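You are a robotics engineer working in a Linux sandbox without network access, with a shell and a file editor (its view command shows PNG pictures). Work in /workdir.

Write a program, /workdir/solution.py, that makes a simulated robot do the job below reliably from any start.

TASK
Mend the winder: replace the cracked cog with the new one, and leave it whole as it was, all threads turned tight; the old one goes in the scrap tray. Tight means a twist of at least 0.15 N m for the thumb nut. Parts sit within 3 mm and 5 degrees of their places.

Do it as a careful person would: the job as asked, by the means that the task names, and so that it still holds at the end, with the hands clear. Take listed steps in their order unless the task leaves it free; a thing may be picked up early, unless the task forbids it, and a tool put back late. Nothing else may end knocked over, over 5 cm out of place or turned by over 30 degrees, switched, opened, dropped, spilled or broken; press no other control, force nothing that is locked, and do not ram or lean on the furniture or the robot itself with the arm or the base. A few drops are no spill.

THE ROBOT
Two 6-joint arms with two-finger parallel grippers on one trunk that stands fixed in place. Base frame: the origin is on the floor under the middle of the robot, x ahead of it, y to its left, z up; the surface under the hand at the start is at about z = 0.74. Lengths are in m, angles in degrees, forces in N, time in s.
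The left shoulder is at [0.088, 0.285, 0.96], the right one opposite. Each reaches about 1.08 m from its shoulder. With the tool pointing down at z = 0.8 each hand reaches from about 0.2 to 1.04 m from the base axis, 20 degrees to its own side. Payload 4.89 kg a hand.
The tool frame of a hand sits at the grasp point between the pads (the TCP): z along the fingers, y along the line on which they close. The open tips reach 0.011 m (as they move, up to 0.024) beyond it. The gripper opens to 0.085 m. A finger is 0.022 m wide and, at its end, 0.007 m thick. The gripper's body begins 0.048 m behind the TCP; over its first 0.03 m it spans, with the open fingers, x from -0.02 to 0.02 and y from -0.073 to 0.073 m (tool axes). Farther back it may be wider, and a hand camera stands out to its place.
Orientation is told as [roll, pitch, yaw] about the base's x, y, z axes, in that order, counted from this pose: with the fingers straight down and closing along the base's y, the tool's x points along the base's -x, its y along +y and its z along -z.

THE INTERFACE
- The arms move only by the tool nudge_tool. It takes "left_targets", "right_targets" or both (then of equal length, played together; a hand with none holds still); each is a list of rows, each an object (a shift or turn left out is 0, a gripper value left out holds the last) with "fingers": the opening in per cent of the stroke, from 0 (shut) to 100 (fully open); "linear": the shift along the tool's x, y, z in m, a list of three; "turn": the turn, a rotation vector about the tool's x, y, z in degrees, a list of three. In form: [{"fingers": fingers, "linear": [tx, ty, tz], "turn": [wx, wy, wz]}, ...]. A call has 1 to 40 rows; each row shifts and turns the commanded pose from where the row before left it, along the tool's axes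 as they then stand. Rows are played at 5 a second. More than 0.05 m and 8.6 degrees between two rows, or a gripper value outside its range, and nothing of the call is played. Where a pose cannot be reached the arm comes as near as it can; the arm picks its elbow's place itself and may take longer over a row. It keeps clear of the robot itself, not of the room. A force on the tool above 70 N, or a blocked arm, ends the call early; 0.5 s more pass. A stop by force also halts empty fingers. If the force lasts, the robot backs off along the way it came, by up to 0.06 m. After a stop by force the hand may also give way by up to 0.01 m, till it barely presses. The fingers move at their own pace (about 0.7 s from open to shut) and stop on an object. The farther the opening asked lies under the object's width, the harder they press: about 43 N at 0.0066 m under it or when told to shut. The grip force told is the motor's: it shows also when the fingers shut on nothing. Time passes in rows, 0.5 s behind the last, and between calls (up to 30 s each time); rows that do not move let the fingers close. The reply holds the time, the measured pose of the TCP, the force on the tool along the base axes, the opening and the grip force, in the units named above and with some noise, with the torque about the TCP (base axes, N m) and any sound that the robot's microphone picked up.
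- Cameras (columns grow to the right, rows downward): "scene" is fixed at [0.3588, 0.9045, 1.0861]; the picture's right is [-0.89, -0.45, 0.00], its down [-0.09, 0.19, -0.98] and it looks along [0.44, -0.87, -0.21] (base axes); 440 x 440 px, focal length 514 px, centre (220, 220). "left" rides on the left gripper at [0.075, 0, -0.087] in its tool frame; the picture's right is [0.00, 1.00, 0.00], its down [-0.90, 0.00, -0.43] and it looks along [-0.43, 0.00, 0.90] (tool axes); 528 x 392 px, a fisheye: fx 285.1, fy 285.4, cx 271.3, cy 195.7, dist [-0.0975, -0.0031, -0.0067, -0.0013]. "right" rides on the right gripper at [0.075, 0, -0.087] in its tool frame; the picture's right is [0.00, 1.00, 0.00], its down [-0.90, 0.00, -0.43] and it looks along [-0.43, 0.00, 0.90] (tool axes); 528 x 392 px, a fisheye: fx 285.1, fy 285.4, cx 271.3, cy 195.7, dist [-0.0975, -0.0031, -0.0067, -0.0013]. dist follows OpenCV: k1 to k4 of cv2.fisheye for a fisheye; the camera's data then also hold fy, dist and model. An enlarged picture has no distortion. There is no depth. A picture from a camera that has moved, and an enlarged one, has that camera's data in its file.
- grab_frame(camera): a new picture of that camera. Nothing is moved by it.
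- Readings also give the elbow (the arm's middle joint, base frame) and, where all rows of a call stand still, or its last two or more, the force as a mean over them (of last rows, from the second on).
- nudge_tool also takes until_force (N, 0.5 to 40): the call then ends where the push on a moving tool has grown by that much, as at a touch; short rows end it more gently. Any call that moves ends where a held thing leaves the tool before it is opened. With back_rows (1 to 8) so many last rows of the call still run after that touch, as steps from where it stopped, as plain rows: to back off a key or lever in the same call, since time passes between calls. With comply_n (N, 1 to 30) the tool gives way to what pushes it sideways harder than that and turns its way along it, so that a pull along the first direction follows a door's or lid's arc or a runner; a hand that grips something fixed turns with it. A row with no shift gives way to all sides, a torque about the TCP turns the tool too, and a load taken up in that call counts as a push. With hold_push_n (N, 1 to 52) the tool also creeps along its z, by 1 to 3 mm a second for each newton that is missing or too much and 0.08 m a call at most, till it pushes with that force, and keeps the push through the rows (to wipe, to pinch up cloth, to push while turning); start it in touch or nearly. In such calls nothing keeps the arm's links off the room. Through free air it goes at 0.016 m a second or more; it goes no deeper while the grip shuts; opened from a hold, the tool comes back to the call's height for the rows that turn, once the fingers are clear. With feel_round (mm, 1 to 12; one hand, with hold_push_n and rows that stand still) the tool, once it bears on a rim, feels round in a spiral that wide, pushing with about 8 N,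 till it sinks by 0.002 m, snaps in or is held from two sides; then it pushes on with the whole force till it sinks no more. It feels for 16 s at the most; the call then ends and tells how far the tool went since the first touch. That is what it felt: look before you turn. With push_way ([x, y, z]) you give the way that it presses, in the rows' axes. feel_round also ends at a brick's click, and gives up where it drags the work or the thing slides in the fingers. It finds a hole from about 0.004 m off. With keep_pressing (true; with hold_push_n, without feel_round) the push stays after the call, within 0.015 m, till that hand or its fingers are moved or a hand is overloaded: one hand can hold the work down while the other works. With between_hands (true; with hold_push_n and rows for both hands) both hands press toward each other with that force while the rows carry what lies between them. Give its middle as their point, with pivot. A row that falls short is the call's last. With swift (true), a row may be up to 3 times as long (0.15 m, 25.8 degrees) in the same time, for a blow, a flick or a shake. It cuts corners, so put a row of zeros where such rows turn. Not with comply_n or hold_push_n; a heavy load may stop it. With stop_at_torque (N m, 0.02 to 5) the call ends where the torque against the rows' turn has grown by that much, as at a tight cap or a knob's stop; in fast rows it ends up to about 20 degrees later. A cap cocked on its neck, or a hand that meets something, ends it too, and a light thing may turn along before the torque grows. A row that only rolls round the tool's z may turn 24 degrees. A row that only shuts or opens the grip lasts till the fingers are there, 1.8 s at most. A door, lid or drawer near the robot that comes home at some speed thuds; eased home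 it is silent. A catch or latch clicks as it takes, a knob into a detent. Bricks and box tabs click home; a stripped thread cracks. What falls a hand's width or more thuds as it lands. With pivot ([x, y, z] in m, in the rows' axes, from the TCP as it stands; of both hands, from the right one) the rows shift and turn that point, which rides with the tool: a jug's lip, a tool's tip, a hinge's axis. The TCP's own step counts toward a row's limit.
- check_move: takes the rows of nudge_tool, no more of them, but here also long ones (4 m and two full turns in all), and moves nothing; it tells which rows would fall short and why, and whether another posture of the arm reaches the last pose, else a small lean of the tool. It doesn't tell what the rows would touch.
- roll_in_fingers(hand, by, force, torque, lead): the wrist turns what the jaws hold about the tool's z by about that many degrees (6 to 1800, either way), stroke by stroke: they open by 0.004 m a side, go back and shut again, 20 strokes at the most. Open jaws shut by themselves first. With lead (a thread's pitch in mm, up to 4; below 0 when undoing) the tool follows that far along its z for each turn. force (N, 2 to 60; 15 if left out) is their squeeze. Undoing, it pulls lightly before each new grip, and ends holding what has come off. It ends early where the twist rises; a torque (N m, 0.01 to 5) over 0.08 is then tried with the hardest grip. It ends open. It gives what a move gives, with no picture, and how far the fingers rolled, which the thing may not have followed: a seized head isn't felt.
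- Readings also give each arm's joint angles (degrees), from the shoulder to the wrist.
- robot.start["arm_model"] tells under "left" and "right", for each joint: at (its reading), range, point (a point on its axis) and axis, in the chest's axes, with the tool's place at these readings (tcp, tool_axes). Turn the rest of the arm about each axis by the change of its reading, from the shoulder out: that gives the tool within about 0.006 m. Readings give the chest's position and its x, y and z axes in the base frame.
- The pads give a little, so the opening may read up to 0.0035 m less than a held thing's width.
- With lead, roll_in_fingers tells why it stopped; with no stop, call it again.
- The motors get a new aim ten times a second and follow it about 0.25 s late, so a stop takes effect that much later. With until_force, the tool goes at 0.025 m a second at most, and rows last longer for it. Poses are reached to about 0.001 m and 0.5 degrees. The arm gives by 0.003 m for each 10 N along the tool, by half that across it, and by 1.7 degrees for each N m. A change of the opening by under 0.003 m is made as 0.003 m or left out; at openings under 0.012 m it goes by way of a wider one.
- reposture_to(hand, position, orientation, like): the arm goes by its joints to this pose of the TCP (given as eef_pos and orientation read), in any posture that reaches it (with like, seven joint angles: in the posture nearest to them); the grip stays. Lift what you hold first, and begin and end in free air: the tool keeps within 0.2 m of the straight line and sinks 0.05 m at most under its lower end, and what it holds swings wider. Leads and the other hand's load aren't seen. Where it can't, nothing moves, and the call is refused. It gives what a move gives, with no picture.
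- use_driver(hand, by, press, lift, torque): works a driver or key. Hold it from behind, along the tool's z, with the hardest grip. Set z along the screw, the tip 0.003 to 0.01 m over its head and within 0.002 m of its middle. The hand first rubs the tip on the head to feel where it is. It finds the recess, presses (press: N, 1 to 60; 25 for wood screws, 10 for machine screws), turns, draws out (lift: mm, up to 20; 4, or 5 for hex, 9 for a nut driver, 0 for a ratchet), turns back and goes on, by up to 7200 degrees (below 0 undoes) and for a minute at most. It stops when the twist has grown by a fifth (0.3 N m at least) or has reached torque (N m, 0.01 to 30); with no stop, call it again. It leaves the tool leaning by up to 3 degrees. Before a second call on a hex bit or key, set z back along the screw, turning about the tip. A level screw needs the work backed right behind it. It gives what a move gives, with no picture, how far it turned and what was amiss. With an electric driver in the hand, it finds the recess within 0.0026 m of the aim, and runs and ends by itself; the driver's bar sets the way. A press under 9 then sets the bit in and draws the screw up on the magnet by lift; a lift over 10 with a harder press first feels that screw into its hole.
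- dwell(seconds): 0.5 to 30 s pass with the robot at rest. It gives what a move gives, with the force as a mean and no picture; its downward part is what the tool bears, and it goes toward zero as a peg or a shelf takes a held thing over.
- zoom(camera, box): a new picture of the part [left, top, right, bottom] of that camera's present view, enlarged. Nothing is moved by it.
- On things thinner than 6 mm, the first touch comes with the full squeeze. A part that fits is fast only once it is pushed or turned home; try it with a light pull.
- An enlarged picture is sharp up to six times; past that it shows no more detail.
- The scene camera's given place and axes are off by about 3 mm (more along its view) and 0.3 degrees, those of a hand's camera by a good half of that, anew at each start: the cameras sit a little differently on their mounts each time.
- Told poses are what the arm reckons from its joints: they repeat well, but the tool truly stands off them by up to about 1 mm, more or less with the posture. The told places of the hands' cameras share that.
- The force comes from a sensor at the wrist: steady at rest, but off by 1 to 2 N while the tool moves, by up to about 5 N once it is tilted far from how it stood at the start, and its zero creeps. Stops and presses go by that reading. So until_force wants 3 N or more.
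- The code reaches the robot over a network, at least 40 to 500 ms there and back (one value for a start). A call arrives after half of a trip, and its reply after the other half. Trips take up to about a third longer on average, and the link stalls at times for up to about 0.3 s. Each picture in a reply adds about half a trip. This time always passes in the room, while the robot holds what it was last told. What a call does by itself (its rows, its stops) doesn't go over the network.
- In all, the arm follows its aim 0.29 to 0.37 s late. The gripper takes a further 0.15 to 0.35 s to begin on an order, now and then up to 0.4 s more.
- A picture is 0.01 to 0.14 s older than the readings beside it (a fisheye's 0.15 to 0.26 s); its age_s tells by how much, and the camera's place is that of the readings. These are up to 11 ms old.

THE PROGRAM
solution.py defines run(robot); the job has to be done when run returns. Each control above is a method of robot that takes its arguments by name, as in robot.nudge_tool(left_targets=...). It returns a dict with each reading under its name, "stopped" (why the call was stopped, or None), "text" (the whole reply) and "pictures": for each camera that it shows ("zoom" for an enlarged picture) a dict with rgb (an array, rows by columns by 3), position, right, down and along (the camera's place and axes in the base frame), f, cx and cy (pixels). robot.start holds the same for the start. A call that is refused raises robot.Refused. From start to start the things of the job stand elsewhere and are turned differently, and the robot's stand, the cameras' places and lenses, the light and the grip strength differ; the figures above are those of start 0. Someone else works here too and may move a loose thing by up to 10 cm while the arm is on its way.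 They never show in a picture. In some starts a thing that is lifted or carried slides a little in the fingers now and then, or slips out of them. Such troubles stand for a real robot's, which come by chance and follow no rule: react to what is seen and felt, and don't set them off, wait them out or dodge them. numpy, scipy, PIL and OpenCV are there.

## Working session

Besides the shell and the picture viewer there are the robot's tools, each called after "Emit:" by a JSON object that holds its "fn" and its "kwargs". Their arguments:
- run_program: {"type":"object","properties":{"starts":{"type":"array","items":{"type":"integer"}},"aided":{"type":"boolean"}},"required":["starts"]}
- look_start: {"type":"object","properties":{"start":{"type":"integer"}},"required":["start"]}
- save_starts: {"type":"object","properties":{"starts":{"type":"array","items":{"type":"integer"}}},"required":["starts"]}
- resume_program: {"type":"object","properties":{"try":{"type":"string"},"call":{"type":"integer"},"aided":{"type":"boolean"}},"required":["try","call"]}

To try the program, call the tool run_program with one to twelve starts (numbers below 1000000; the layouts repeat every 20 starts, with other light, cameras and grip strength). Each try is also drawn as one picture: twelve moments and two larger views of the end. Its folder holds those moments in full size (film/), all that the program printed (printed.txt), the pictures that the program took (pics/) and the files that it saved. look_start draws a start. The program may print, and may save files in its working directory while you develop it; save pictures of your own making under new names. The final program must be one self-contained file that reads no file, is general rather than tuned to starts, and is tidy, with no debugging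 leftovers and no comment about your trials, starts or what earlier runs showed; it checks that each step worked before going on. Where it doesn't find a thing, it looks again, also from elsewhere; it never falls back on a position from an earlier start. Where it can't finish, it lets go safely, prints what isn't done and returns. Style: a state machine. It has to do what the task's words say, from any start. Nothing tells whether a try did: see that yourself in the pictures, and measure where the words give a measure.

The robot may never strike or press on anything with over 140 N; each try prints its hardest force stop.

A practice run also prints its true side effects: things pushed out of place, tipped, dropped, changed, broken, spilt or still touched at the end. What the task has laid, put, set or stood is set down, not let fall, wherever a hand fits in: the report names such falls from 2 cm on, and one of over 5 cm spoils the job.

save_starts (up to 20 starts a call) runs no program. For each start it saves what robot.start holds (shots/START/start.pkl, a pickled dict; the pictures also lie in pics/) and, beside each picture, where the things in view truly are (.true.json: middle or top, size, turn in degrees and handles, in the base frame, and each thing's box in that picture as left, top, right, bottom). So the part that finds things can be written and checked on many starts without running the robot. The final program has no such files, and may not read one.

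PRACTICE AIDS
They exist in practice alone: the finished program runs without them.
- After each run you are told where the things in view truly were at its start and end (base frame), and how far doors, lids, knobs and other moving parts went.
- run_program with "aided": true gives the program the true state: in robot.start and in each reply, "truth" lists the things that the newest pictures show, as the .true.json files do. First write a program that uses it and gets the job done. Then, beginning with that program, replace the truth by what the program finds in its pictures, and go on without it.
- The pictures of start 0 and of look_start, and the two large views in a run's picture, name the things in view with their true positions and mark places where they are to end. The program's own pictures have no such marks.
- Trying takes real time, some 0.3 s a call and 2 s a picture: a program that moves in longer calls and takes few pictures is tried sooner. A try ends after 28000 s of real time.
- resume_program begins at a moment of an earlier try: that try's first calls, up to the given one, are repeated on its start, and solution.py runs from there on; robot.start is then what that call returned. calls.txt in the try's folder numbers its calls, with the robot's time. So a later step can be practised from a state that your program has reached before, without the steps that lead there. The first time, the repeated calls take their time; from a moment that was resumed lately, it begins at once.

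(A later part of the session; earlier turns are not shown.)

```bash
cd /workdir && ls && ls dev dev/src && wc -l dev/src/*.py && cat dev/src/g_job.py
```

```text
dev
out
pics
runs
shots
solution.py
start0
dev:
build.py
dims.py
e1.py
e10.py
e11.py
e12.py
e13.py
e14.py
e2.py
e3.py
e4.py
e5.py
e6.py
e7.py
e8.py
e9.py
ed.py
events.py
final_v5.py
final_v6.py
last.sh
lib0.py
mont.py
seq.py
src
src_v1
src_v2
src_v3
src_v4
src_v5
summ.py
vis.py

dev/src:
a_geometry.py
b_parts.py
c_vision.py
d_search.py
e_arm.py
f_bench.py
g_job.py
z_dev.py
   290 dev/src/a_geometry.py
   119 dev/src/b_parts.py
   282 dev/src/c_vision.py
   137 dev/src/d_search.py
   210 dev/src/e_arm.py
   352 dev/src/f_bench.py
   502 dev/src/g_job.py
   113 dev/src/z_dev.py
  2005 total
# ---------------------------------------------------------------- the job

STEPS = [("take off", "crank"), ("take off", "core"), ("take off", "left nut"), ("take off", "right nut"),
         ("take off", "cover"), ("scrap", "old cog"), ("fit", "new cog"), ("fit", "cover"),
         ("fit", "right nut"), ("fit", "left nut"), ("fit", "core"), ("fit", "crank")]
SCAN = [((0.62, 0.2), 0), ((0.62, -0.05), 0), ((0.76, -0.05), 0), ((0.76, 0.25), 0),
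        ((0.55, -0.2), 0), ((0.55, 0.45), 0), ((0.65, -0.1), -60), ((0.7, 0.3), 60)]  # places and yaws to look from
WINDER_VIEWS = [((0, -0.04), -90, 0.03, 0.07), ((0.02, 0), 0, 0, 0.125),
                ((0, 0.11), 90, 0.06, 0.07)]  # the same over the winder, with the y and size of what is enlarged
SCAN_Z, MOST_TRIES = 1.05, 50
PITCH = 1 * MM  # of the nuts' thread
TIGHT, TIGHT_ENOUGH = 0.24, 0.19  # N m: the twist for the nuts, and the least where a weak grip slips round them
NUT_PINCH = NUTS.pinches[0]
NUT_OPENING = (NUT_PINCH.width + 12) * MM
CRANK_HUB = 18.5 * MM  # its height


class Job:
    """The state machine.  Each state is a method that returns the next one."""

    def __init__(self, robot):
        self.left, self.right = Arm(robot, "left"), Arm(robot, "right")
        self.arm = self.right
        self.bench = Bench()
        self.steps = list(STEPS)
        self.task = self.part = self.grasp = None
        self.secured = False  # the step's part has been pushed or turned home
        self.tries = self.inspections = 0

    def run(self):
        state = self.survey
        while state:
            try:
                state = state()
            except Dropped:
                state = self.recover

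    # ------------------------------------------------------------ moves that several states make

    def count_try(self):
        self.tries += 1
        if self.tries > MOST_TRIES:
            raise Trouble(f"the tries to {self.task} the {self.part.name} did not work")

    def rise(self, arm):
        above = shifted(arm.aim, max(SCAN_Z - arm.aim[2, 3], 0) * UP)
        arm.travel(arm.nearest(above, []), self.bench.scene, land=False)

    def park(self, arm):
        self.rise(arm)
        arm.travel(hand_down((0.42, 0.52 if arm is self.left else -0.52, 1.08)), self.bench.scene, 0.085)

    def use(self, arm):
        if arm is not self.arm:
            self.park(self.arm)
            self.arm = arm

    def overlook(self, place, yaw, z=TABLE_Z + 0.22):
        """Bring the working hand over a place, or as near to that as it gets, and take a wide picture."""
        arm, scene = self.arm, self.bench.scene
        arm.travel(arm.nearest(hand_down((*place[:2], z), yaw), scene), scene, 0.085, land=False)
        return arm.look()

    def track_down(self, part, views):
        """Look closely, from three sides, at the spots where wide pictures may show a part."""
        spots = self.bench.spots(part, views)[:4]
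        if all(norm(part.middle - spot) > 0.02 for spot in spots):
            spots.append(part.middle)
        for spot in spots:
            wide, close = [], []
            for yaw in (-90, 0, 90):
                wide.append(self.overlook(apply(upright(spot, yaw), (-0.04, 0, 0)), yaw))
                close.append(self.arm.look(spot, part.shape.radius + 0.025))
            if self.bench.identify(part, spot, wide, close):
                return True
        return False

    def find_again(self, bodies):
        """Look for a thing round the place where it was, then all over the table; tells whether it is found."""
        self.use(self.left)
        body = bodies[0]
        print(f"Looking for the {body.name} again.")
        for places in ([(body.middle, yaw) for yaw in (-90, 0, 90)], SCAN[:4], SCAN[4:]):
            views = [self.overlook(place, yaw, SCAN_Z - 0.04) for place, yaw in places]
            if self.track_down(body, views) if isinstance(body, Part) else self.bench.find(bodies, views):
                return True
        return False

    def review(self, place, yaw):
        """Look over a place from high up, and follow whatever is no longer where it was."""
        for bodies in self.bench.missing(self.overlook(place, yaw), self.arm):
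            if not self.find_again(bodies) and bodies[0] is self.bench.base:
                raise Trouble("the winder was not found")

    def standoff(self):
        """How far back from the grasp the finger tips are well clear of the part."""
        return 0.04 - apply(inverse(self.grasp.T), self.part.shape.points)[:, 2].min()

    def draw_back(self):
        """Open the fingers and take them off the part, along their axis."""
        self.arm.set_fingers(self.grasp.opening)
        self.arm.move([self.arm.along(-self.standoff())])

    # ------------------------------------------------------------ states: finding things

    def survey(self):
        """Find the things of the job and measure the left hand's camera."""
        bench, views, cog = self.bench, [], self.bench.parts["new cog"]
        self.use(self.left)
        self.rise(self.arm)
        wanted = [bench.winder, [bench.leaflet], [bench.tray]]
        for place, yaw in SCAN:
            views.append(self.overlook(place, yaw, SCAN_Z))
            if len(views) >= 4:
                wanted = [bodies for bodies in wanted if not bench.find(bodies, views[-4:])]
                if not wanted:
                    break
        for bodies in wanted:
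            if bodies[0] is not bench.leaflet:
                raise Trouble(f"the {bodies[0].name} was not found")
        bench.map_table(views)
        self.calibrate()
        cog.T = bench.tray.T
        if not (self.track_down(cog, views[:4]) or self.find_again([cog])):
            raise Trouble("the new cog was not found")
        return self.next_step

    def calibrate(self):
        """Find how the camera sits on the hand from pictures of the winder."""
        bench, arm = self.bench, self.arm
        for _ in range(3):
            self.review(bench.base.position, 0)
            pairs = []
            for place, yaw, y, size in WINDER_VIEWS:
                arm.travel(bench.base.T @ hand_down((*place, 0.195), yaw), bench.scene, land=False)
                pairs.append([arm.look(), arm.look(apply(bench.base.T, (0, y, 0.045)), size)])
            if fit_mount(pairs, bench.winder) > 0.55:
                arm.mount = inverse(pairs[0][0].told) @ pairs[0][0].T
                return
        raise Trouble("the winder could not be measured")

    def next_step(self):
        if not self.steps:
            return self.inspect
        self.task, name = self.steps[0]
        self.part, self.tries, self.secured = self.bench.parts[name], 0, False
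        return self.locate

    def step_done(self):
        self.steps.pop(0)
        return self.next_step

    def judge(self):
        """Go on to the next step if the part, as just seen, is where it has to end."""
        if self.task == "scrap":
            return self.step_done if self.bench.in_tray(self.part) else self.locate
        return self.step_done if self.secured and self.bench.in_place(self.part) else self.locate

    def taker(self):
        """The arm that is to bring the part to its goal."""
        tray = self.bench.tray.position
        if self.task == "scrap" and tray[1] < 0 and not self.left.reaches(hand_down(tray + 0.15 * UP), []):
            return self.right
        return self.left

    def tray_place(self):
        """How the held part goes in the tray.  Only the arm that is best placed leans out to a far one."""
        return self.bench.tray_place(self.arm, self.grasp, (0, 15, 30) if self.arm is self.taker() else (0,))

    def choose_grasp(self):
        """Choose the arm and its grasp; tells whether there is one."""
        bench, part = self.bench, self.part
        arms = [self.left] if part.seated else sorted((self.left, self.right), key=lambda arm: arm is not self.taker())
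        for upright_only, arm in product((True, False), arms):
            self.grasp = bench.grasp(arm, part, upright_only)
            if self.grasp:
                self.use(arm)
                return True
        return False

    def locate(self):
        """Look at the part from high up, then from just above it."""
        self.count_try()
        bench, part = self.bench, self.part
        if not self.choose_grasp():
            return self.search if part.seated else self.slide_out
        self.review(part.middle, lean_and_yaw(part.T @ self.grasp.T)[2])
        if not self.choose_grasp():
            return self.locate
        arm, grasp, believed = self.arm, self.grasp, part.T
        arm.travel(believed @ grasp.T @ pose(-self.standoff() * UP), bench.scene, grasp.opening)
        views = [arm.close_up(part)]
        if part.seated and not bench.measure(bench.winder, [arm.look()] + views):
            return self.search
        if not bench.measure([part], views, (2 if part.seated else 6) * MM):
            return self.search
        if part.seated and part.untouched:
            bench.note_seat(part)
        if grasp.pinch.closing == "round" and tilt_of(part.T) < 20:
            shift = apply(part.T, grasp.point) - apply(believed, grasp.point)
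            grasp.T = inverse(part.T) @ shifted(believed @ grasp.T, shift)
        return self.take

    def search(self):
        """Look for a part that is not where it was thought to be."""
        self.count_try()
        self.use(self.left)
        if self.part.seated:
            self.review(self.bench.base.position, 0)
        if not self.find_again([self.part]):
            raise Trouble(f"the {self.part.name} was not found")
        return self.judge

    def slide_out(self):
        """Put the shut fingers lightly on a part that they cannot get round, and slide it into the open."""
        self.use(self.left)
        arm, points = self.arm, self.part.points
        top = points[points[:, 2] > points[:, 2].max() - MM].mean(0)
        tools = (hand_down(top + finger_tip(0) * UP, yaw) for yaw in (0, 90, -90, 45, -45))
        around = self.bench.obstacles(self.part)
        tool = max(tools, key=lambda T: clearance(T, 0, around))
        if arm.reaches(tool, self.bench.others(self.part)):
            arm.travel(shifted(tool, 0.02 * UP), self.bench.scene, 0)
            if not arm.probe(shifted(tool, -5 * MM * UP), 3.5):
                arm.play([{}] * 4 + arm.rows([shifted(arm.aim, 0.035 * self.bench.way_out(self.part))], 2 * MM),
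                         hold_push_n=5)
                arm.aim = arm.tool
            arm.move([arm.along(-0.05)])
        return self.search

    def recover(self):
        """Take the hand away from a part that it has lost."""
        print(f"The {self.part.name} slipped out of the fingers.")
        self.part.seated = False
        self.draw_back()
        return self.search

    # ------------------------------------------------------------ states: taking a part

    def take(self):
        """Reach down and shut the fingers on the part."""
        arm, part = self.arm, self.part
        tool = part.T @ self.grasp.T
        arm.settle(tool @ pose(-(self.standoff() - 8 * MM) * UP))
        if not arm.probe(tool, 6, 5 * MM) and norm(arm.tool[:3, 3] - tool[:3, 3]) > 2 * MM:
            self.draw_back()
            return self.search
        arm.settle(tool)
        arm.set_fingers(0)
        part.untouched = self.secured = False
        if not arm.grips(self.grasp.pinch):
            self.draw_back()
            return self.search
        return self.unscrew if part.seated and part.kind is NUTS else self.lift

    def unscrew(self):
        """Undo a nut by half turns till a light pull takes it off."""
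        arm, nut = self.arm, self.part
        for _ in range(20):
            arm.roll(90, -PITCH * (90 - yaw_of(arm.aim)) / 360, 0)
            if not arm.grips(NUT_PINCH):
                return self.recover
            nut.T = arm.tool @ inverse(self.grasp.T)
            if self.above_seat() > 5.2 * MM and not arm.tug():
                nut.T = arm.tool @ inverse(self.grasp.T)
                return self.lift
            arm.roll(-90, 0, NUT_OPENING)
        raise Trouble(f"the {nut.name} does not come off")

    def lift(self):
        """Draw the part off whatever it sits on."""
        arm, part, point = self.arm, self.part, self.grasp.point
        in_hand = inverse(self.grasp.T)
        off = apply(inverse(arm.tool) @ part.T, point) - apply(in_hand, point)
        arm.hold(part, shifted(in_hand, off * [1, 0, 1]))
        height = part.kind.rise * MM - self.above_seat() + 8 * MM if part.seated else 12 * MM
        part.seated = False
        if not arm.probe(shifted(arm.aim, height * UP), 18 if part.kind is CRANKS else 8, 3 * MM):
            self.draw_back()
            return self.search
        return self.deliver

    def deliver(self):
        """Decide where the held part goes."""
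        if self.task == "fit" and self.arm is self.left and self.grasp.upright:
            return self.fit_part
        if self.task == "scrap" and self.tray_place():
            return self.scrap
        return self.put_down

    # ------------------------------------------------------------ states: setting a part down

    def set_down(self, T, lean=(0, 0, 0)):
        """From just above, stand the held part at this pose and let go; tells whether it is seen there."""
        arm, part = self.arm, self.part
        self.bench.measure_grip(arm, self.grasp, [arm.close_up(part)])
        tool = part.tipped(T, lean) @ inverse(arm.in_hand)
        arm.move([shifted(tool, 12 * MM * UP)])
        arm.probe(shifted(tool, -8 * MM * UP), 3.5)
        part.T = shifted(T, (part.position - T[:3, 3]) * [1, 1, 0])
        self.draw_back()
        return self.bench.measure([part], [arm.close_up(part)])

    def put_down(self):
        """Stand the part on a free spot of the table: for later, for the other hand or for a better grip."""
        arm, part, bench = self.arm, self.part, self.bench
        wish = part.position
        if self.task == "take off":
            wish = apply(bench.base.T, (0, 0.29, 0) if part.kind is COVERS else (-0.125, part.seat[1, 3], 0))
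        place = bench.free_place(arm, self.grasp, wish, self.taker())
        if place is None:
            raise Trouble(f"there is no free place for the {part.name}")
        arm.travel(shifted(place, 0.014 * UP) @ inverse(arm.in_hand), bench.scene)
        if not self.set_down(place):
            return self.search
        return self.step_done if self.task == "take off" else self.locate

    def scrap(self):
        """Stand the old cog in the tray."""
        self.count_try()
        arm, bench = self.arm, self.bench
        place, lean = self.tray_place()
        arm.travel(shifted(self.part.tipped(place, lean), 0.034 * UP) @ inverse(arm.in_hand), bench.scene)
        view = arm.look()
        if not bench.measure([bench.tray], [view], 0.012):
            return self.deliver if bench.find([bench.tray], [view]) else self.put_down
        place = shifted(place, (bench.tray.T - place)[:3, 3] * [1, 1, 0])
        return self.judge if self.set_down(place, lean) else self.search

    # ------------------------------------------------------------ states: fitting a part

    def seated_tool(self, above=0.0):
        """The tool pose with which the held part is so far above its seat."""
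        part, period, seat = self.part, self.part.shape.period, self.bench.seat(self.part)
        tool = seat @ inverse(self.arm.in_hand)
        turn = part.kind.yaw - lean_and_yaw(tool)[2]
        return shifted(turned(tool, (turn - (wrap(turn, period) if period else 0)) * UP, seat[:3, 3]), above * UP)

    def above_seat(self):
        """How far the part is above its seat."""
        return (self.part.T - self.bench.seat(self.part))[2, 3]

    def fit_part(self):
        """Hold the part over its seat, measure both and line them up."""
        self.count_try()
        arm, part, bench, kind = self.arm, self.part, self.bench, self.part.kind
        arm.travel(self.seated_tool((kind.rise + 14) * MM) @ pose((-kind.peek * MM, 0, 0)), bench.scene)
        target = bench.seat(part)[:3, 3] + kind.rise * MM * UP
        views = [arm.look(), arm.look((target + part.position) / 2, min(part.shape.radius + 0.022, 0.09))]
        if not bench.measure(bench.winder, views):
            return self.fit_part if bench.find(bench.winder, views[:1]) else self.put_down
        if not bench.measure_grip(arm, self.grasp, views[1:]) or tilt_of(self.seated_tool()) < 165:
            return self.put_down
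        arm.move([self.seated_tool((kind.rise + 9) * MM)])
        arm.settle(self.seated_tool((kind.rise + 3) * MM))
        return self.start_thread if kind is NUTS else self.insert

    def back_off(self):
        """Lift a part that would not go on; every other time it is then gripped anew."""
        print(f"The {self.part.name} did not go on.")
        self.arm.probe(shifted(self.arm.aim, ((self.part.kind.rise + 10) * MM - self.above_seat()) * UP), 12)
        return self.fit_part if self.tries % 2 == 0 else self.put_down

    def insert(self):
        """Lower the part on its pin or hubs and push it home."""
        arm, part, kind = self.arm, self.part, self.part.kind
        arm.probe(self.seated_tool(-MM), 5)
        if self.above_seat() > 3.5 * MM:
            arm.play([{}] * 3, hold_push_n=12, feel_round=4)
            arm.aim = arm.tool
        for twist in (4, -8, 12, -16) if kind is NEW_COGS else ():
            if 3.5 * MM < self.above_seat() < 13 * MM:
                arm.move([turned(shifted(arm.aim, MM * UP), twist * UP, part.position)])
                arm.probe(arm.along(self.above_seat() + MM), 5)
        if self.above_seat() > 3.5 * MM:
            return self.back_off
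        arm.probe(arm.along(0.01), 8, MM)
        self.draw_back()
        self.secured = True
        return self.snap_home if kind is CRANKS else self.check_seat

    def snap_home(self):
        """Press on the crank's hub with the shut fingers till it snaps in."""
        arm, start = self.arm, self.arm.aim
        above = self.bench.seat(self.part)[:3, 3] + (CRANK_HUB + finger_tip(0) + 8 * MM) * UP
        arm.set_fingers(0)
        arm.settle(hand_down(above, lean_and_yaw(start)[2]))
        arm.probe(arm.along(0.03), 30)
        self.secured = "snap" in arm.text
        arm.move([start])
        arm.set_fingers(self.grasp.opening)
        return self.check_seat

    def start_thread(self):
        """Set the nut on its stud and give it a first half turn under a light push."""
        arm = self.arm
        arm.probe(self.seated_tool(3 * MM), 3.5, MM)
        centre = apply(arm.tool, arm.in_hand[:3, 3] * [1, 0, 1])
        path = [shifted(turned(arm.aim, -7.5 * k * UP, centre), -min(k / 3, 1 + k / 20) * MM * UP)
                for k in range(1, 25)]
        arm.play(arm.rows(path, 0.01), stop_at_torque=0.2)
        return self.screw if arm.tug() else self.back_off

    def screw(self):
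        """Run the nut down by half turns till it meets the cover."""
        arm, nut, seat = self.arm, self.part, self.bench.seat(self.part)
        height, twist = np.clip(self.above_seat(), 5.5 * MM, 7 * MM), TIGHT
        arm.set_fingers(NUT_OPENING)
        arm.settle(hand_down(seat[:3, 3] + (height + self.grasp.T[2, 3]) * UP, -90))
        nut.seated = True
        for _ in range(18):
            arm.roll(90, 0, NUT_OPENING)
            sink = np.clip(height, 0, PITCH / 2)
            free = arm.roll(-90, sink, 0, 22.5 if height > 1.7 * MM else 6, stop_at_torque=0.15)
            if not arm.grips(NUT_PINCH):
                return self.recover
            height -= sink
            nut.T = shifted(seat, height * UP)
            if free:
                continue
            if not self.tighten(twist):
                twist = max(twist - 0.025, TIGHT_ENOUGH)
            elif height > 2.5 * MM:
                print(f"The {nut.name} binds above its seat.")
                return self.unscrew
            else:
                print(f"The {nut.name} is tightened to {twist:.2f} N m.")
                self.draw_back()
                self.secured = True
                return self.check_seat
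        self.draw_back()
        return self.search

    def tighten(self, twist):
        """Turn on in small steps; tells whether the nut took this twist."""
        arm, idle, twists = self.arm, [], []
        arm.roll(30, 0, NUT_OPENING)
        for _ in range(3):
            arm.rest()
            idle.append(arm.moment[2])
        arm.set_fingers(0)
        for _ in range(35):
            arm.play(arm.rows([turned(arm.aim, -2 * UP, arm.aim[:3, 3])], 0.01) + [{}] * 4)
            twists.append(arm.moment[2] - np.mean(idle))
            if sum(twists[-3:]) > 3 * twist:
                return True
        return False

    def seen_in_place(self, part):
        """Whether a close look shows the part on its seat."""
        bench, views = self.bench, [self.arm.look(), self.arm.close_up(part)]
        part.seated = False
        if bench.measure(bench.winder, views):
            part.T = bench.seat(part)
            part.seated = bench.measure([part], views[1:], 3 * MM) and bench.in_place(part)
        return part.seated

    def check_seat(self):
        return self.judge if self.seen_in_place(self.part) else self.search

    # ------------------------------------------------------------ states: the end

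    def inspect(self):
        """Look the finished work over, and take up again what is not as it should be."""
        bench, cog = self.bench, self.bench.parts["old cog"]
        self.use(self.left)
        self.review(bench.tray.position, 0)
        if not bench.in_tray(cog):
            self.steps.append(("scrap", cog.name))
        for part in bench.parts["core"], bench.parts["crank"]:
            self.review(part.middle, part.kind.yaw)
            if not (self.seen_in_place(part) or self.find_again([part]) and bench.in_place(part)):
                self.steps.append(("fit", part.name))
        self.inspections += 1
        if self.steps and self.inspections > 2:
            raise Trouble("things do not stay in their places")
        return self.next_step if self.steps else self.finish

    def finish(self):
        self.park(self.arm)
        print("The winder is mended and the old cog is in the scrap tray.")
        return None

    def give_up(self):
        """Set down what is held and take the hands away."""
        arm = self.arm
        with suppress(Trouble, arm.robot.Refused):
            if arm.held:
                arm.probe(shifted(arm.aim, -0.15 * UP), 4, 4 * MM)
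        with suppress(Trouble, arm.robot.Refused):
            arm.set_fingers(arm.opening + 0.012)
            self.park(arm)


def run(robot):
    job = Job(robot)
    try:
        job.run()
    except (Trouble, robot.Refused) as trouble:
        undone = ", ".join(f"{task} the {name}" for task, name in job.steps) or "the last look at the work"
        print(f"Stopped, because {trouble}. Not done: {undone}.")
        job.give_up()
```

```bash
cd /workdir && cat dev/src/e_arm.py dev/src/f_bench.py
```

```text
# ---------------------------------------------------------------- the arms

def lean_and_yaw(T):
    """A tool's orientation: its lean from straight down (about x and y) and its yaw, in degrees."""
    lean = unit(np.cross(-UP, T[:3, 2])) * (180 - tilt_of(T))
    return np.append(lean[:2], yaw_of(pose(turn=-lean) @ T))


def tool_path(A, B, step, turn_step):
    """Poses after A up to B, along which the wrist does not wind up."""
    a, b = (np.concatenate([T[:3, 3], lean_and_yaw(T)]) for T in (A, B))
    change = b - a
    count = int(max(norm(change[:3]) / step, (norm(change[3:5]) + abs(change[5])) / turn_step) + 0.999)
    return [pose(c[:3], (*c[3:5], 0)) @ hand_down((0, 0, 0), c[5]) for c in np.linspace(a, b, max(count, 1) + 1)[1:]]


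class Chain:
    """The joints of an arm, to tell where it can put the tool."""

    def __init__(self, start, side):
        model = {key: np.array(value) for key, value in start["arm_model"][side].items()}
        moving = model["range"][:, 1] > model["range"][:, 0]
        chest, tool = pose(start["chest position"]), pose(model["tcp"])
        chest[:3, :3], tool[:3, :3] = np.transpose(start["chest axes"]), model["tool_axes"].T
        self.limits = model["range"][moving] - model["at"][moving, None] + [14, -14]
        self.points, self.axes = apply(chest, model["point"][moving]), model["axis"][moving] @ chest[:3, :3].T
        self.tool = chest @ tool

    def forward(self, turns):
        T, points, axes = np.eye(4), [], []
        for turn, point, axis in zip(turns, self.points, self.axes):
            points.append(apply(T, point))
            axes.append(T[:3, :3] @ axis)
            T = T @ turned(np.eye(4), turn * axis, point)
        return T @ self.tool, np.array(points), np.array(axes)

    def links(self, goal):
        """Points along the forearm and wrist with the tool at the goal, or None if that is out of reach."""
        turns = np.zeros(len(self.points))
        for target in tool_path(self.tool, goal, 0.1, 25) + 7 * [goal]:
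            T, points, axes = self.forward(turns)
            error = np.concatenate([target[:3, 3] - T[:3, 3], 0.2 * np.radians(turn_between(T, target))])
            slope = np.hstack([np.cross(axes, T[:3, 3] - points), 0.2 * axes])
            turns += np.clip(np.degrees(np.linalg.solve(slope @ slope.T + 2e-4 * np.eye(6), slope @ error)), -30, 30)
        if norm(error) < 2 * MM and ((self.limits[:, 0] < turns) & (turns < self.limits[:, 1])).all():
            return segments(points[2:5], 0.03)[:, :3]
        return None


class Arm:
    """An arm with its gripper and camera.  `aim` is the pose that its rows go on from."""

    def __init__(self, robot, side):
        self.robot, self.side = robot, side
        self.read(robot.start)
        self.aim = self.tool
        self.chain = Chain(robot.start, side)
        self.shoulder = self.chain.points[0]
        self.lens = View(robot.start["pictures"][side])
        self.camera = inverse(self.tool) @ self.lens.told
        self.mount = np.eye(4)
        self.held = self.in_hand = self.grip_width = None

    def read(self, reply):
        keys = "eef_pos", "orientation", "force", "moment", "grip_width"
        position, orientation, self.force, self.moment, self.opening = (reply[f"{self.side}_{key}"] for key in keys)
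        self.force, self.moment = np.array(self.force), np.array(self.moment)
        self.tool = pose(position, Rotation.from_euler("xyz", orientation, degrees=True).as_rotvec(degrees=True))
        self.tool = self.tool @ hand_down((0, 0, 0))
        self.stopped, self.text = reply["stopped"], reply["text"]

    def play(self, rows, **options):
        """Play the rows; tells whether they ran to their end."""
        for first in range(0, len(rows), 40):
            self.read(self.robot.nudge_tool(**{f"{self.side}_targets": rows[first:first + 40]}, **options))
            if self.stopped:
                self.aim = self.tool
            if self.held:
                self.held.T = self.tool @ self.in_hand
                if self.opening < self.grip_width - 4 * MM or "left the tool" in self.text:
                    raise Dropped(f"the {self.held.name} was dropped")
            if self.stopped:
                return False
        return True

    def rows(self, path, step, turn_step=8.0):
        """The rows that take the aim along a path."""
        rows = []
        for goal in path:
            for target in tool_path(self.aim, goal, step, turn_step):
                change = inverse(self.aim) @ target
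                linear, turn = change[:3, 3].round(4), turn_between(np.eye(4), change).round(1)
                rows.append({"linear": linear.tolist(), "turn": turn.tolist()})
                self.aim = self.aim @ pose(linear, turn)
        return rows

    def move(self, path, step=0.02, opening=None):
        """Move through free air and come to rest."""
        rows = self.rows(path, step) + [{}]
        if opening is not None:
            rows[0]["fingers"] = self.per_cent(opening)
        if not self.play(rows):
            raise Trouble(f"the {self.side} arm was stopped on its way")
        self.aim = blend(self.aim, self.tool, 0.5)

    def settle(self, goal):
        """Move to a pose nearby and take out what the arm is off."""
        for _ in range(4):
            self.move([goal], step=0.01)
            if norm(self.tool[:3, 3] - goal[:3, 3]) < 0.5 * MM:
                break

    def probe(self, goal, force, step=2 * MM):
        """Move to the goal unless the tool meets this force; tells whether it got there."""
        return self.play(self.rows([goal], step, 2.0), until_force=force)

    def along(self, distance):
        """The aim, shifted in the direction in which the fingers point."""
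        return self.aim @ pose(distance * UP)

    def roll(self, yaw, advance, opening, step=22.5, **options):
        """Set the fingers, then turn about the upright tool's z to this yaw while going along it."""
        angle = yaw_of(self.aim) - yaw
        count = int(abs(angle) / step + 0.95) or 1
        turn, depths = round(angle / count, 1), np.linspace(0, advance, count + 1).round(4)
        self.aim = self.aim @ pose(depths[-1] * UP, count * turn * UP)
        rows = [{"linear": [0, 0, depth], "turn": [0, 0, float(turn)]} for depth in np.diff(depths).round(4).tolist()]
        return self.play([{"fingers": self.per_cent(opening)}] + rows, **options)

    def tug(self):
        """Pull lightly; tells whether what the fingers are shut on is held fast."""
        start = shifted(self.aim, (self.tool - self.aim)[2, 3] * UP)
        self.play(self.rows([shifted(start, 3 * MM * UP)], MM) + [{}])
        fast = self.tool[2, 3] - start[2, 3] < 1.7 * MM
        if fast:
            self.play(self.rows([start], 3 * MM))
        return fast

    def rest(self):
        """Stand still so that force and moment are read as means."""
        self.play([{}] * 3)

    @staticmethod
    def per_cent(opening):
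        return min(round(float(opening) / 0.00085), 100)

    def set_fingers(self, opening):
        self.held = None
        self.play([{"fingers": self.per_cent(opening)}])

    def grips(self, pinch):
        return abs(self.opening - pinch.width * MM) < 4 * MM

    def hold(self, part, in_hand):
        self.held, self.in_hand, self.grip_width = part, in_hand, self.opening

    def look(self, point=None, size=None):
        """A wide picture, or an enlarged one of what lies within `size` of a point."""
        if point is None:
            picture = self.robot.grab_frame(camera=self.side)["pictures"][self.side]
        else:
            self.lens.T = self.tool @ self.camera @ self.mount
            half = int(np.clip(size / self.lens.pixel_size(point), 33, 150))
            most = np.array(self.lens.rgb.shape[1::-1]) - half
            u, v = np.clip(self.lens.project(point), half, most).astype(int).tolist()
            box = [u - half, v - half, u + half, v + half]
            picture = self.robot.zoom(camera=self.side, box=box)["pictures"]["zoom"]
        return View(picture, self.mount, Body("gripper", gripper_shape(round(self.opening, 3), False), self.tool))

    def close_up(self, body):
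        return self.look(body.middle, min(body.shape.radius + 0.018, 0.1))

    def route(self, goal, scene):
        """Poses from the aim to the goal or above it that clear the scene; a load is kept low."""
        gap = 0.011 if self.held else 0.03
        terrain = Terrain([body for body in scene if body is not self.held], gap + 2 * MM)
        points = gripper_shape(round(float(self.opening), 2) if self.held else 0.06).points
        if self.held:
            points = np.vstack([points, apply(self.in_hand, self.held.shape.points)])
        path = [self.aim] + tool_path(self.aim, goal, gap + 4 * MM, 8)
        line = np.array([T[2, 3] for T in path])
        floor = line + [terrain.depth(apply(T, points)) + gap for T in path]
        floor[[0, -1]] = np.maximum(floor, line)[[0, -1]]
        steps = np.arange(len(path))
        heights = (floor - 0.025 * np.maximum(abs(steps[:, None] - steps) - 1, 0)).max(1)
        if not self.held:
            heights = np.maximum(heights, line)
        return [shifted(T, (height - z) * UP) for T, height, z in zip(path, heights, line)]

    def travel(self, goal, scene, opening=None, land=True):
        """Go over the scene to the goal, or without `land` only as far down as is safe for anything."""
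        self.move(self.route(goal, scene) + land * [goal], 0.02 if self.held else 0.045, opening)

    def reaches(self, goal, scene):
        """Whether the arm can put the tool there with its links clear of the scene."""
        links = self.chain.links(goal)
        return links is not None and links[:, 2].min() > TABLE_Z + 0.08 and all(
            body.distance(links).min() > 0.07 for body in scene if body is not self.held)

    def lands(self, goal, scene):
        """Whether the arm can also come down there from above."""
        return self.reaches(goal, scene) and self.reaches(shifted(goal, 0.08 * UP), scene)

    def nearest(self, goal, scene):
        """The goal, drawn back towards the shoulder as far as is needed to get there."""
        way = unit((self.shoulder - goal[:3, 3]) * [1, 1, 0])
        goals = (shifted(goal, back * way) for back in np.arange(0, 0.4, 0.03))
        return next((T for T in goals if self.lands(T, scene)), goal)


# ---------------------------------------------------------------- what stands on the table

SHOWN_WIDE, SHOWN_CLOSE = 0.3, 0.45  # share of a thing's edges that pictures must show for it to count as seen
STEEPEST = 56  # degrees by which the tool may lean
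LOOKALIKES = {0: [(0, 0, 0), (180, 0, 0)], 15: [(0, 0, 0), (0, 0, 5), (0, 0, -5)]}  # turns to try, by a shape's period
SLANTS = [0, 180] + [sign * slant for slant in (25, 40, 47, 55, 75, 90, 110, 130, 140, 155) for sign in (1, -1)]


def quarters(slant):
    """How many quarter turns from upright a part stays that the tool holds at this slant to its axis."""
    return int((abs(slant) + 90 - STEEPEST) // 90)


@dataclass
class Grasp:
    pinch: Pinch
    T: np.ndarray  # the tool in the part's frame
    upright: bool  # the tool points along the part's z, so that the part can be fitted this way
    play: float  # mm by which the open fingers are wider than the part

    @property
    def quarters(self):
        return quarters(180 - tilt_of(self.T))

    @property
    def width(self):
        return self.pinch.width * MM

    @property
    def opening(self):
        return self.width + self.play * MM

    @property
    def point(self):
        return np.array(self.pinch.point) * MM


def pinch_tools(part, pinch):
    """Tool poses, with the TCP on the pinch, in which the fingers close the right way."""
    x, _, axis = part.T[:3, :3].T
    if pinch.closing != "round":
        ways = [(x, axis) if pinch.closing == "x" else (axis, x)]
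    elif 20 < tilt_of(part.T) < 160:
        ways = [(unit(np.cross(UP, axis)), axis)]
    else:
        ways = [(unit(np.cross(axis, upright((0, 0, 0), angle)[:3, 0])), axis) for angle in range(0, 180, 30)]
    for (side, front), sign, slant in product(ways, (1, -1), [0] if part.seated else SLANTS):
        T = pose(apply(part.T, np.array(pinch.point) * MM))
        T[:3, :3] = np.column_stack([np.cross(front, sign * side), sign * side, -front])
        yield T @ pose(turn=(0, slant, 0))


def grasps(part, yaw):
    """The ways to take a part as it lies, the best first."""
    found = []
    for rank, pinch in enumerate(part.kind.pinches):
        shares = (1, 0.4, -0.3, -0.9) if pinch.closing == "z" else (1, 0.65, 0.35, 0)
        for tool in pinch_tools(part, pinch):
            (*lean, tool_yaw), T = lean_and_yaw(tool), inverse(part.T) @ tool
            if norm(lean) > STEEPEST or abs(tool_yaw) > 140:
                continue
            slant = round(180 - tilt_of(T))
            cost = 30 * rank + 120 * (bool(slant) + quarters(slant)) + norm(lean) + (slant + abs(tool_yaw - yaw)) / 6
            for share, aside, play in product(shares, (0, 4, -4, 8, -8), (20, 8)):
                shift = (aside * MM, 0, share * pinch.depth * MM - finger_tip(pinch.width * MM))
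                grasp = Grasp(pinch, T @ pose(shift), rank == slant == aside == 0 and share > 0.5, play)
                found.append((cost - 60 * share + 5 * abs(aside) - 3 * play, grasp))
    return [grasp for _, grasp in sorted(found, key=lambda entry: entry[0])]


def clearance(tool, opening, points):
    """The least distance, up to 5 mm, from the gripper at this pose to the points."""
    shape, points = gripper_shape(round(opening, 3)), apply(inverse(tool), points)
    near = ((shape.low - 5 * MM < points) & (points < shape.high + 5 * MM)).all(1)
    return shape.distance(points[near]).min(initial=5 * MM)


def has_room(tool, grasp, points, squeezed=False):
    """Whether the fingers at this pose can shut, open and draw back clear of the points, or squeezing them."""
    return (all(clearance(tool @ pose(-back * UP), grasp.opening, points) > MM for back in (0, 0.015, 0.04))
            and clearance(tool, grasp.width, points) > (-2 * MM if squeezed else MM))


def lift_for(tool, grasp):
    """How far the tool has to rise for the gripper to clear the table."""
    points = np.vstack([gripper_shape(round(opening, 3)).points for opening in (grasp.width, grasp.opening)])
    return max(TABLE_Z + 0.8 * MM - tool[2, 3] - (points @ tool[2, :3]).min(), 0)


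def stances(part, grasp, tool):
    """Poses in which the part that this tool holds can be put on the table, upright ones first, each with a cost."""
    found, yaw_now, hand = [], lean_and_yaw(tool)[2], inverse(part.T) @ tool
    for spin, tilt in [(0, 0)] + part.kind.rests:
        if part.shape.period < 360:
            spin = -90 - np.degrees(np.arctan2(hand[1, 2], hand[0, 2]))
        rest = pose(turn=(tilt, 0, 0)) @ upright((0, 0, 0), spin)
        rest = upright((0, 0, 0), -lean_and_yaw(rest @ hand)[2]) @ rest
        rest = shifted(rest, (TABLE_Z - apply(rest, part.shape.points)[:, 2].min()) * UP)
        if tilt_of(rest @ hand) > 177 - STEEPEST and lift_for(rest @ hand, grasp) < 8 * MM:
            found += [(tilt / 100 + abs(yaw - yaw_now) / 1000, upright((0, 0, 0), yaw) @ rest)
                      for yaw in wrap(yaw_now + np.arange(0, 360, 30)) if abs(yaw) < 140]
    return sorted(found, key=lambda entry: entry[0])


class Bench:
    """The things on the table, as far as they are known."""

    def __init__(self):
        self.base, self.gear = Body("winder", BASE), Body("gear", GEAR, pose((0, GEAR_Y * MM, 24 * MM)))
        self.tray, self.leaflet = Body("tray", TRAY), Body("leaflet", LEAFLET)
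        self.parts = {part.name: part for part in (
            Part("crank", CRANKS, GEAR_Y, 55), Part("core", CORES, COG_Y, 54),
            Part("left nut", NUTS, STUD_Y, 45), Part("right nut", NUTS, -STUD_Y, 45), Part("cover", COVERS, 0, 36),
            Part("old cog", OLD_COGS, COG_Y, 24), Part("new cog", NEW_COGS, COG_Y, 24, seated=False))}
        self.scene = []
        self.inland = np.zeros(Terrain.SIZE, np.float32)  # how far each place is from the table's edge and from clutter
        self.inland[50:350, 15:515] = 1

    @property
    def winder(self):
        return [self.base, self.gear] + [part for part in self.parts.values() if part.seated]

    def others(self, *bodies):
        return [body for body in self.scene if body not in bodies]

    def seat(self, part):
        return self.base.T @ part.seat

    def note_seat(self, part):
        """Keep the turn at which the crank and the cog's teeth sit, to put them back as they were."""
        if part.kind in (CRANKS, OLD_COGS):
            twin = self.parts["new cog"] if part.kind is OLD_COGS else part
            twin.seat = part.seat = part.seat @ pose(turn=yaw_of(inverse(self.seat(part)) @ part.T) * UP)

    def in_place(self, part):
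        off = inverse(self.seat(part)) @ part.T
        return norm(off[:3, 3]) < 2 * MM and (part.shape.period < 360 or abs(yaw_of(off)) < 3.5)

    def in_tray(self, part):
        place = apply(inverse(self.tray.T), part.middle)
        return abs(place[:2]).max() < 0.042 and place[2] < 0.028

    def plausible(self, bodies):
        """Whether the bodies rest on something and do not pass through other things."""
        points = bodies[0].points
        gaps = np.min([points[:, 2] - TABLE_Z] + [body.distance(points) for body in self.others(*bodies)], axis=0)
        return gaps.min() < 4 * MM and np.mean(gaps < -3 * MM) < 0.1

    # ------------------------------------------------------------ seeing

    def template(self, bodies, views):
        return Template(bodies, views, self.scene, cv2.dilate(self.inland, np.ones((11, 11))) > 0)

    def adopt(self, bodies, tries, before):
        """Put the bodies at the best plausible one of these (merit, pose) pairs; tells whether there is one."""
        for _, T in sorted(tries, key=lambda entry: -entry[0]):
            carry(bodies, T)
            if self.plausible(bodies):
                self.scene = self.others(*bodies) + bodies
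                return True
        carry(bodies, before)
        return False

    def find(self, bodies, views):
        """Look for large bodies that stand on the table; tells whether the wide pictures show them."""
        scene, before, tries = self.others(*bodies), bodies[0].T, []
        template = self.template(bodies, views)
        for T in template.leaning() if bodies[0] is self.leaflet else template.standing():
            carry(bodies, T)
            sweep(views, bodies, scene, 8 * MM)
            share = fit(views, bodies, scene, [8, 8, 0, 0, 0, 5], reaches=(6, 4, 3, 2, 1.5))
            merit = share + template.rate(bodies[0].T[None])[0]
            if share > SHOWN_WIDE and merit > 0.95:
                tries.append((merit, bodies[0].T))
        return self.adopt(bodies, tries, before)

    def spots(self, part, views):
        """Places at which the wide pictures may show a part, the likeliest first."""
        template, spots = self.template([part], views), []
        poses = template.fallen(part.resting_turns()) + template.standing()
        for T in sorted(poses, key=lambda T: -template.rate(T[None])[0]):
            middle = apply(T, part.shape.middle)
            if all(norm(middle - spot) > part.shape.radius for spot in spots) and middle[2] > TABLE_Z - 0.02:
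                spots.append(middle)
        return spots

    def guesses(self, part, spot, template):
        """Poses from which to fit a part that is thought to lie at a spot."""
        poses, terrain = template.fallen(part.resting_turns(), spot), Terrain(self.others(part), 0)
        middle = apply(poses[0], part.shape.middle) if poses else spot
        if part.kind is COVERS:
            flips = [turned(np.eye(4), turn, COVER.middle) for turn in np.vstack([np.zeros(3), 180 * np.eye(3)])]
            poses = [T @ flip for T in poses for flip in flips if tilt_of(T @ flip) < 90]
        for rest, yaw in product(part.resting_turns().as_rotvec(degrees=True), range(0, 360, 24)):
            T = upright((0, 0, 0), yaw) @ pose(turn=rest)
            if part.kind is not COVERS and (part.shape.period == 360 or yaw < 50 or 20 < tilt_of(T) < 160):
                T = shifted(T, middle - apply(T, part.shape.middle))
                sunk = TABLE_Z - apply(T, part.shape.points)[:, 2].min()
                poses.append(shifted(T, max(sunk, min(terrain.depth(apply(T, part.shape.points)), 0)) * UP))
        return poses + [self.seat(part)] * int(norm(apply(self.seat(part), part.shape.middle) - spot) < 0.03)

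    def identify(self, part, spot, wide, close):
        """Find how a part lies near a spot, from pictures taken from several sides; tells whether they show it."""
        scene, before, template, rough, tries = self.others(part), part.T, self.template([part], wide), [], []
        reach = min(part.shape.radius / MM / 5, 7)
        for T in self.guesses(part, spot, template):
            part.T = T
            sweep(close, [part], scene, (3 + reach) * MM)
            share = fit(close, [part], scene, 3 * [reach] + 3 * [15], reaches=np.geomspace(reach, 1.5, int(reach) + 2))
            rough.append((share + 0.3 * template.rate(part.T[None])[0], part.T))
        for _, T in sorted(rough, key=lambda entry: -entry[0])[:4]:
            for turn in LOOKALIKES.get(part.shape.period, [(0, 0, 0)]):
                part.T = T @ turned(np.eye(4), turn, part.shape.middle)
                fit(close, [part], scene, [2, 2, 2, 5, 5, 5], reaches=(3, 2, 1.6, 1.2, 0.9, 0.7, 0.5))
                merit, share = evidence(close, part, scene)
                if merit > 80 and share > SHOWN_CLOSE and template.rate(part.T[None])[0] > 0.25:
                    tries.append((merit, part.T))
        if not self.adopt([part], tries, before):
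            return False
        off = inverse(self.seat(part)) @ part.T
        part.seated = norm(off[:2, 3]) < 3 * MM and off[2, 3] < part.kind.rise * MM and tilt_of(off) < 4
        if part.seated:
            part.T = self.seat(part) @ upright(off[2, 3] * (off[2, 3] > 1.5 * MM) * UP, yaw_of(off))
        elif tilt_of(part.T) < 4 and part.position[2] < TABLE_Z + 2.5 * MM:
            part.T = upright((*part.position[:2], TABLE_Z), yaw_of(part.T))
        return True

    def map_table(self, views):
        """Find the places that show neither bare table nor a known thing."""
        cells = np.dstack(np.mgrid[:Terrain.SIZE[0], :Terrain.SIZE[1]]) * Terrain.CELL + Terrain.CORNER
        places, votes = np.dstack([cells, np.full(Terrain.SIZE, TABLE_Z)]), 0
        for view in views:
            _, saturation, value, usable = view.colours()
            vote = np.where((saturation < 0.33) & (value > 0.3), 1, -1) * (usable & ~view.silhouette(self.scene))
            votes = votes + sample(vote.astype(np.float32), view.project(places))
        marked = cv2.morphologyEx((votes < 0).astype(np.uint8), cv2.MORPH_OPEN, np.ones((9, 9)))
        self.inland = cv2.distanceTransform((1 - marked) * (self.inland > 0), cv2.DIST_L2, 5) * Terrain.CELL

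    def missing(self, view, arm):
        """The things within a wide picture that neither it nor a close look shows in their places."""
        missing = []
        for bodies in [self.winder] + [[body] for body in self.others(*self.winder, self.leaflet)]:
            if view.sees(bodies[0].middle[None], self.others(*bodies), border=40)[0]:
                before = bodies[0].T
                share = fit([view], bodies, self.scene, [2, 2, 0, 0, 0, 1], reaches=(3, 2, 1.5))
                carry(bodies, before)
                if share < SHOWN_WIDE + 0.1 and not self.measure(bodies, [arm.close_up(bodies[0])]):
                    missing.append(bodies)
        return missing

    def measure(self, bodies, views, span=5 * MM):
        """Refine the place of bodies from close pictures; tells whether these show them."""
        before, period, yaws = bodies[0].T, bodies[0].shape.period, [0]
        if len(bodies) == 1 and period and tilt_of(before) < 20:
            yaws = np.arange(-7.5, 7, 2.5) if period == 15 else [-3, 0, 3]
        sweep(views, bodies, self.scene, span, yaws)
        share = fit(views, bodies, self.scene, [2, 2, 0, 0, 0, 3 * (period > 0 or tilt_of(before) > 20)])
        seen = share > (SHOWN_WIDE if bodies[0] is self.tray else SHOWN_CLOSE)
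        if not seen:
            carry(bodies, before)
        return seen

    def measure_grip(self, arm, grasp, views):
        """Find how the held part sits in the fingers, where it may have slid; tells whether the pictures show it."""
        part, axes, tries = arm.held, arm.tool[:3, :3], []
        believed, spin = part.T, 3 * bool(part.shape.period)
        pinched = apply(believed, grasp.point)
        for swing, drop in ((0, 0), (-5, 1), (5, 1), (-11, 1.5), (11, 1.5), (0, 3), (0, 7)):
            part.T = shifted(turned(believed, swing * axes[:, 1], pinched), -drop * MM * UP)
            freedom = [2, 0.5, 0.1 if swing else 2, 0.4, 4, spin] if drop else [1.5, 0.5, 0.1, 0.3, 0.4, spin]
            sweep(views, [part], self.scene, 3 * MM)
            share = fit(views, [part], self.scene, freedom, axes)
            aside = abs((apply(part.T, grasp.point) - pinched) @ axes[:, 0]) / MM
            tries.append((share - 0.1 * bool(drop) - 0.03 * aside, share, part.T))
            if tries[0][1] > 0.9:
                break
        _, share, T = max(tries, key=lambda entry: entry[0])
        part.T = T if share > SHOWN_CLOSE else believed
        arm.in_hand = inverse(arm.tool) @ part.T
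        return share > SHOWN_CLOSE

    # ------------------------------------------------------------ choosing grasps and places

    def obstacles(self, part):
        return np.vstack([body.points for body in self.others(part)])

    def grasp(self, arm, part, upright_only=False):
        """The best way in which this arm can take the part, or None."""
        around, out_of_reach = self.obstacles(part), set()
        for grasp in grasps(part, -90 if part.seated and part.kind is NUTS else part.kind.yaw):
            tool, way = part.T @ grasp.T, (grasp.pinch, *grasp.T[:3, :3].round(2).flat)
            if (way not in out_of_reach and (grasp.upright or not upright_only) and not lift_for(tool, grasp)
                    and has_room(grasp.T, grasp, part.shape.points, True) and has_room(tool, grasp, around)
                    and any(quarters(tilt_of(T)) <= grasp.quarters for _, T in stances(part, grasp, tool))):
                if arm.lands(tool, self.others(part)):
                    return grasp
                out_of_reach.add(way)
        return None

    def can_stand(self, arm, grasp, T):
        """Whether the arm can let go of the held part at this pose, or a few mm above it."""
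        tool = T @ inverse(arm.in_hand)
        tool = shifted(tool, lift_for(tool, grasp) * UP)
        return has_room(tool, grasp, self.obstacles(arm.held)) and arm.lands(tool, self.scene)

    def tray_place(self, arm, grasp, leans):
        """The held part's pose in the tray and the turn by which the arm has to tip it to get there; or None."""
        part, floor = arm.held, apply(self.tray.T, (4 * MM - TABLE_Z) * UP)
        axis = unit(np.cross(self.tray.position - arm.shoulder, UP))
        for lean, (_, T) in product(leans, stances(part, grasp, arm.tool)):
            if self.can_stand(arm, grasp, part.tipped(shifted(T, floor), lean * axis)):
                return shifted(T, floor), lean * axis
        return None

    def can_take(self, arm, part, T):
        """Whether the arm could take the part from this pose upright, or so as to turn it a quarter nearer to that."""
        before, part.T = part.T, T
        grasp = self.grasp(arm, part, tilt_of(T) < 1)
        part.T = before
        return grasp is not None and (grasp.upright or grasp.quarters < quarters(tilt_of(T)))

    def way_out(self, part):
        """The level direction in which the part can best be slid away from the things round it."""
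        ways = circle(4, 0)[:, 3:]
        gaps = [np.min([body.distance(part.points + step * way) for body in self.others(part)], axis=0)
                for way in ways for step in (0.008, 0.016, 0.03)]
        merits = np.minimum(gaps, 0.02).mean(1) + 3 * np.minimum(np.min(gaps, 1), 0)
        return ways[merits.reshape(len(ways), -1).sum(1).argmax()]

    def free_place(self, arm, grasp, wish, taker):
        """A pose on the bare table near `wish` for the held part, best where the arm `taker` can get it; or None."""
        part, ways, makeshift = arm.held, stances(arm.held, grasp, arm.tool), None
        terrain = Terrain(self.others(part), 0.036)
        grid = product(np.arange(-0.18, 0.07, 0.015), np.arange(-0.45, 0.45, 0.015), [-TABLE_Z])
        spots = apply(self.base.T, np.array(list(grid)))
        costs = norm((spots - wish)[:, :2]) + 3 * np.maximum(0.1 - self.inland[Terrain.cells(spots)], 0)
        costs, spoilt = costs[:, None] + [cost for cost, _ in ways], np.zeros(len(ways))
        for spot, way in zip(*np.unravel_index(np.argsort(costs, axis=None), costs.shape)):
            if spoilt[way] > 60:
                continue
            T = shifted(ways[way][1], spots[spot])
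            footprint = apply(T, part.shape.points[::5]) * [1, 1, 0] + TABLE_Z * UP
            if terrain.depth(footprint) < MM and self.inland[Terrain.cells(footprint)].min() > 0.03:
                spoilt[way] += 1
                if taker.reaches(hand_down(T[:3, 3] + 0.13 * UP), []) and self.can_stand(arm, grasp, T):
                    if self.can_take(taker, part, T):
                        return T
                    spoilt[way] += 6
                    makeshift = T if makeshift is None else makeshift
        return makeshift
```

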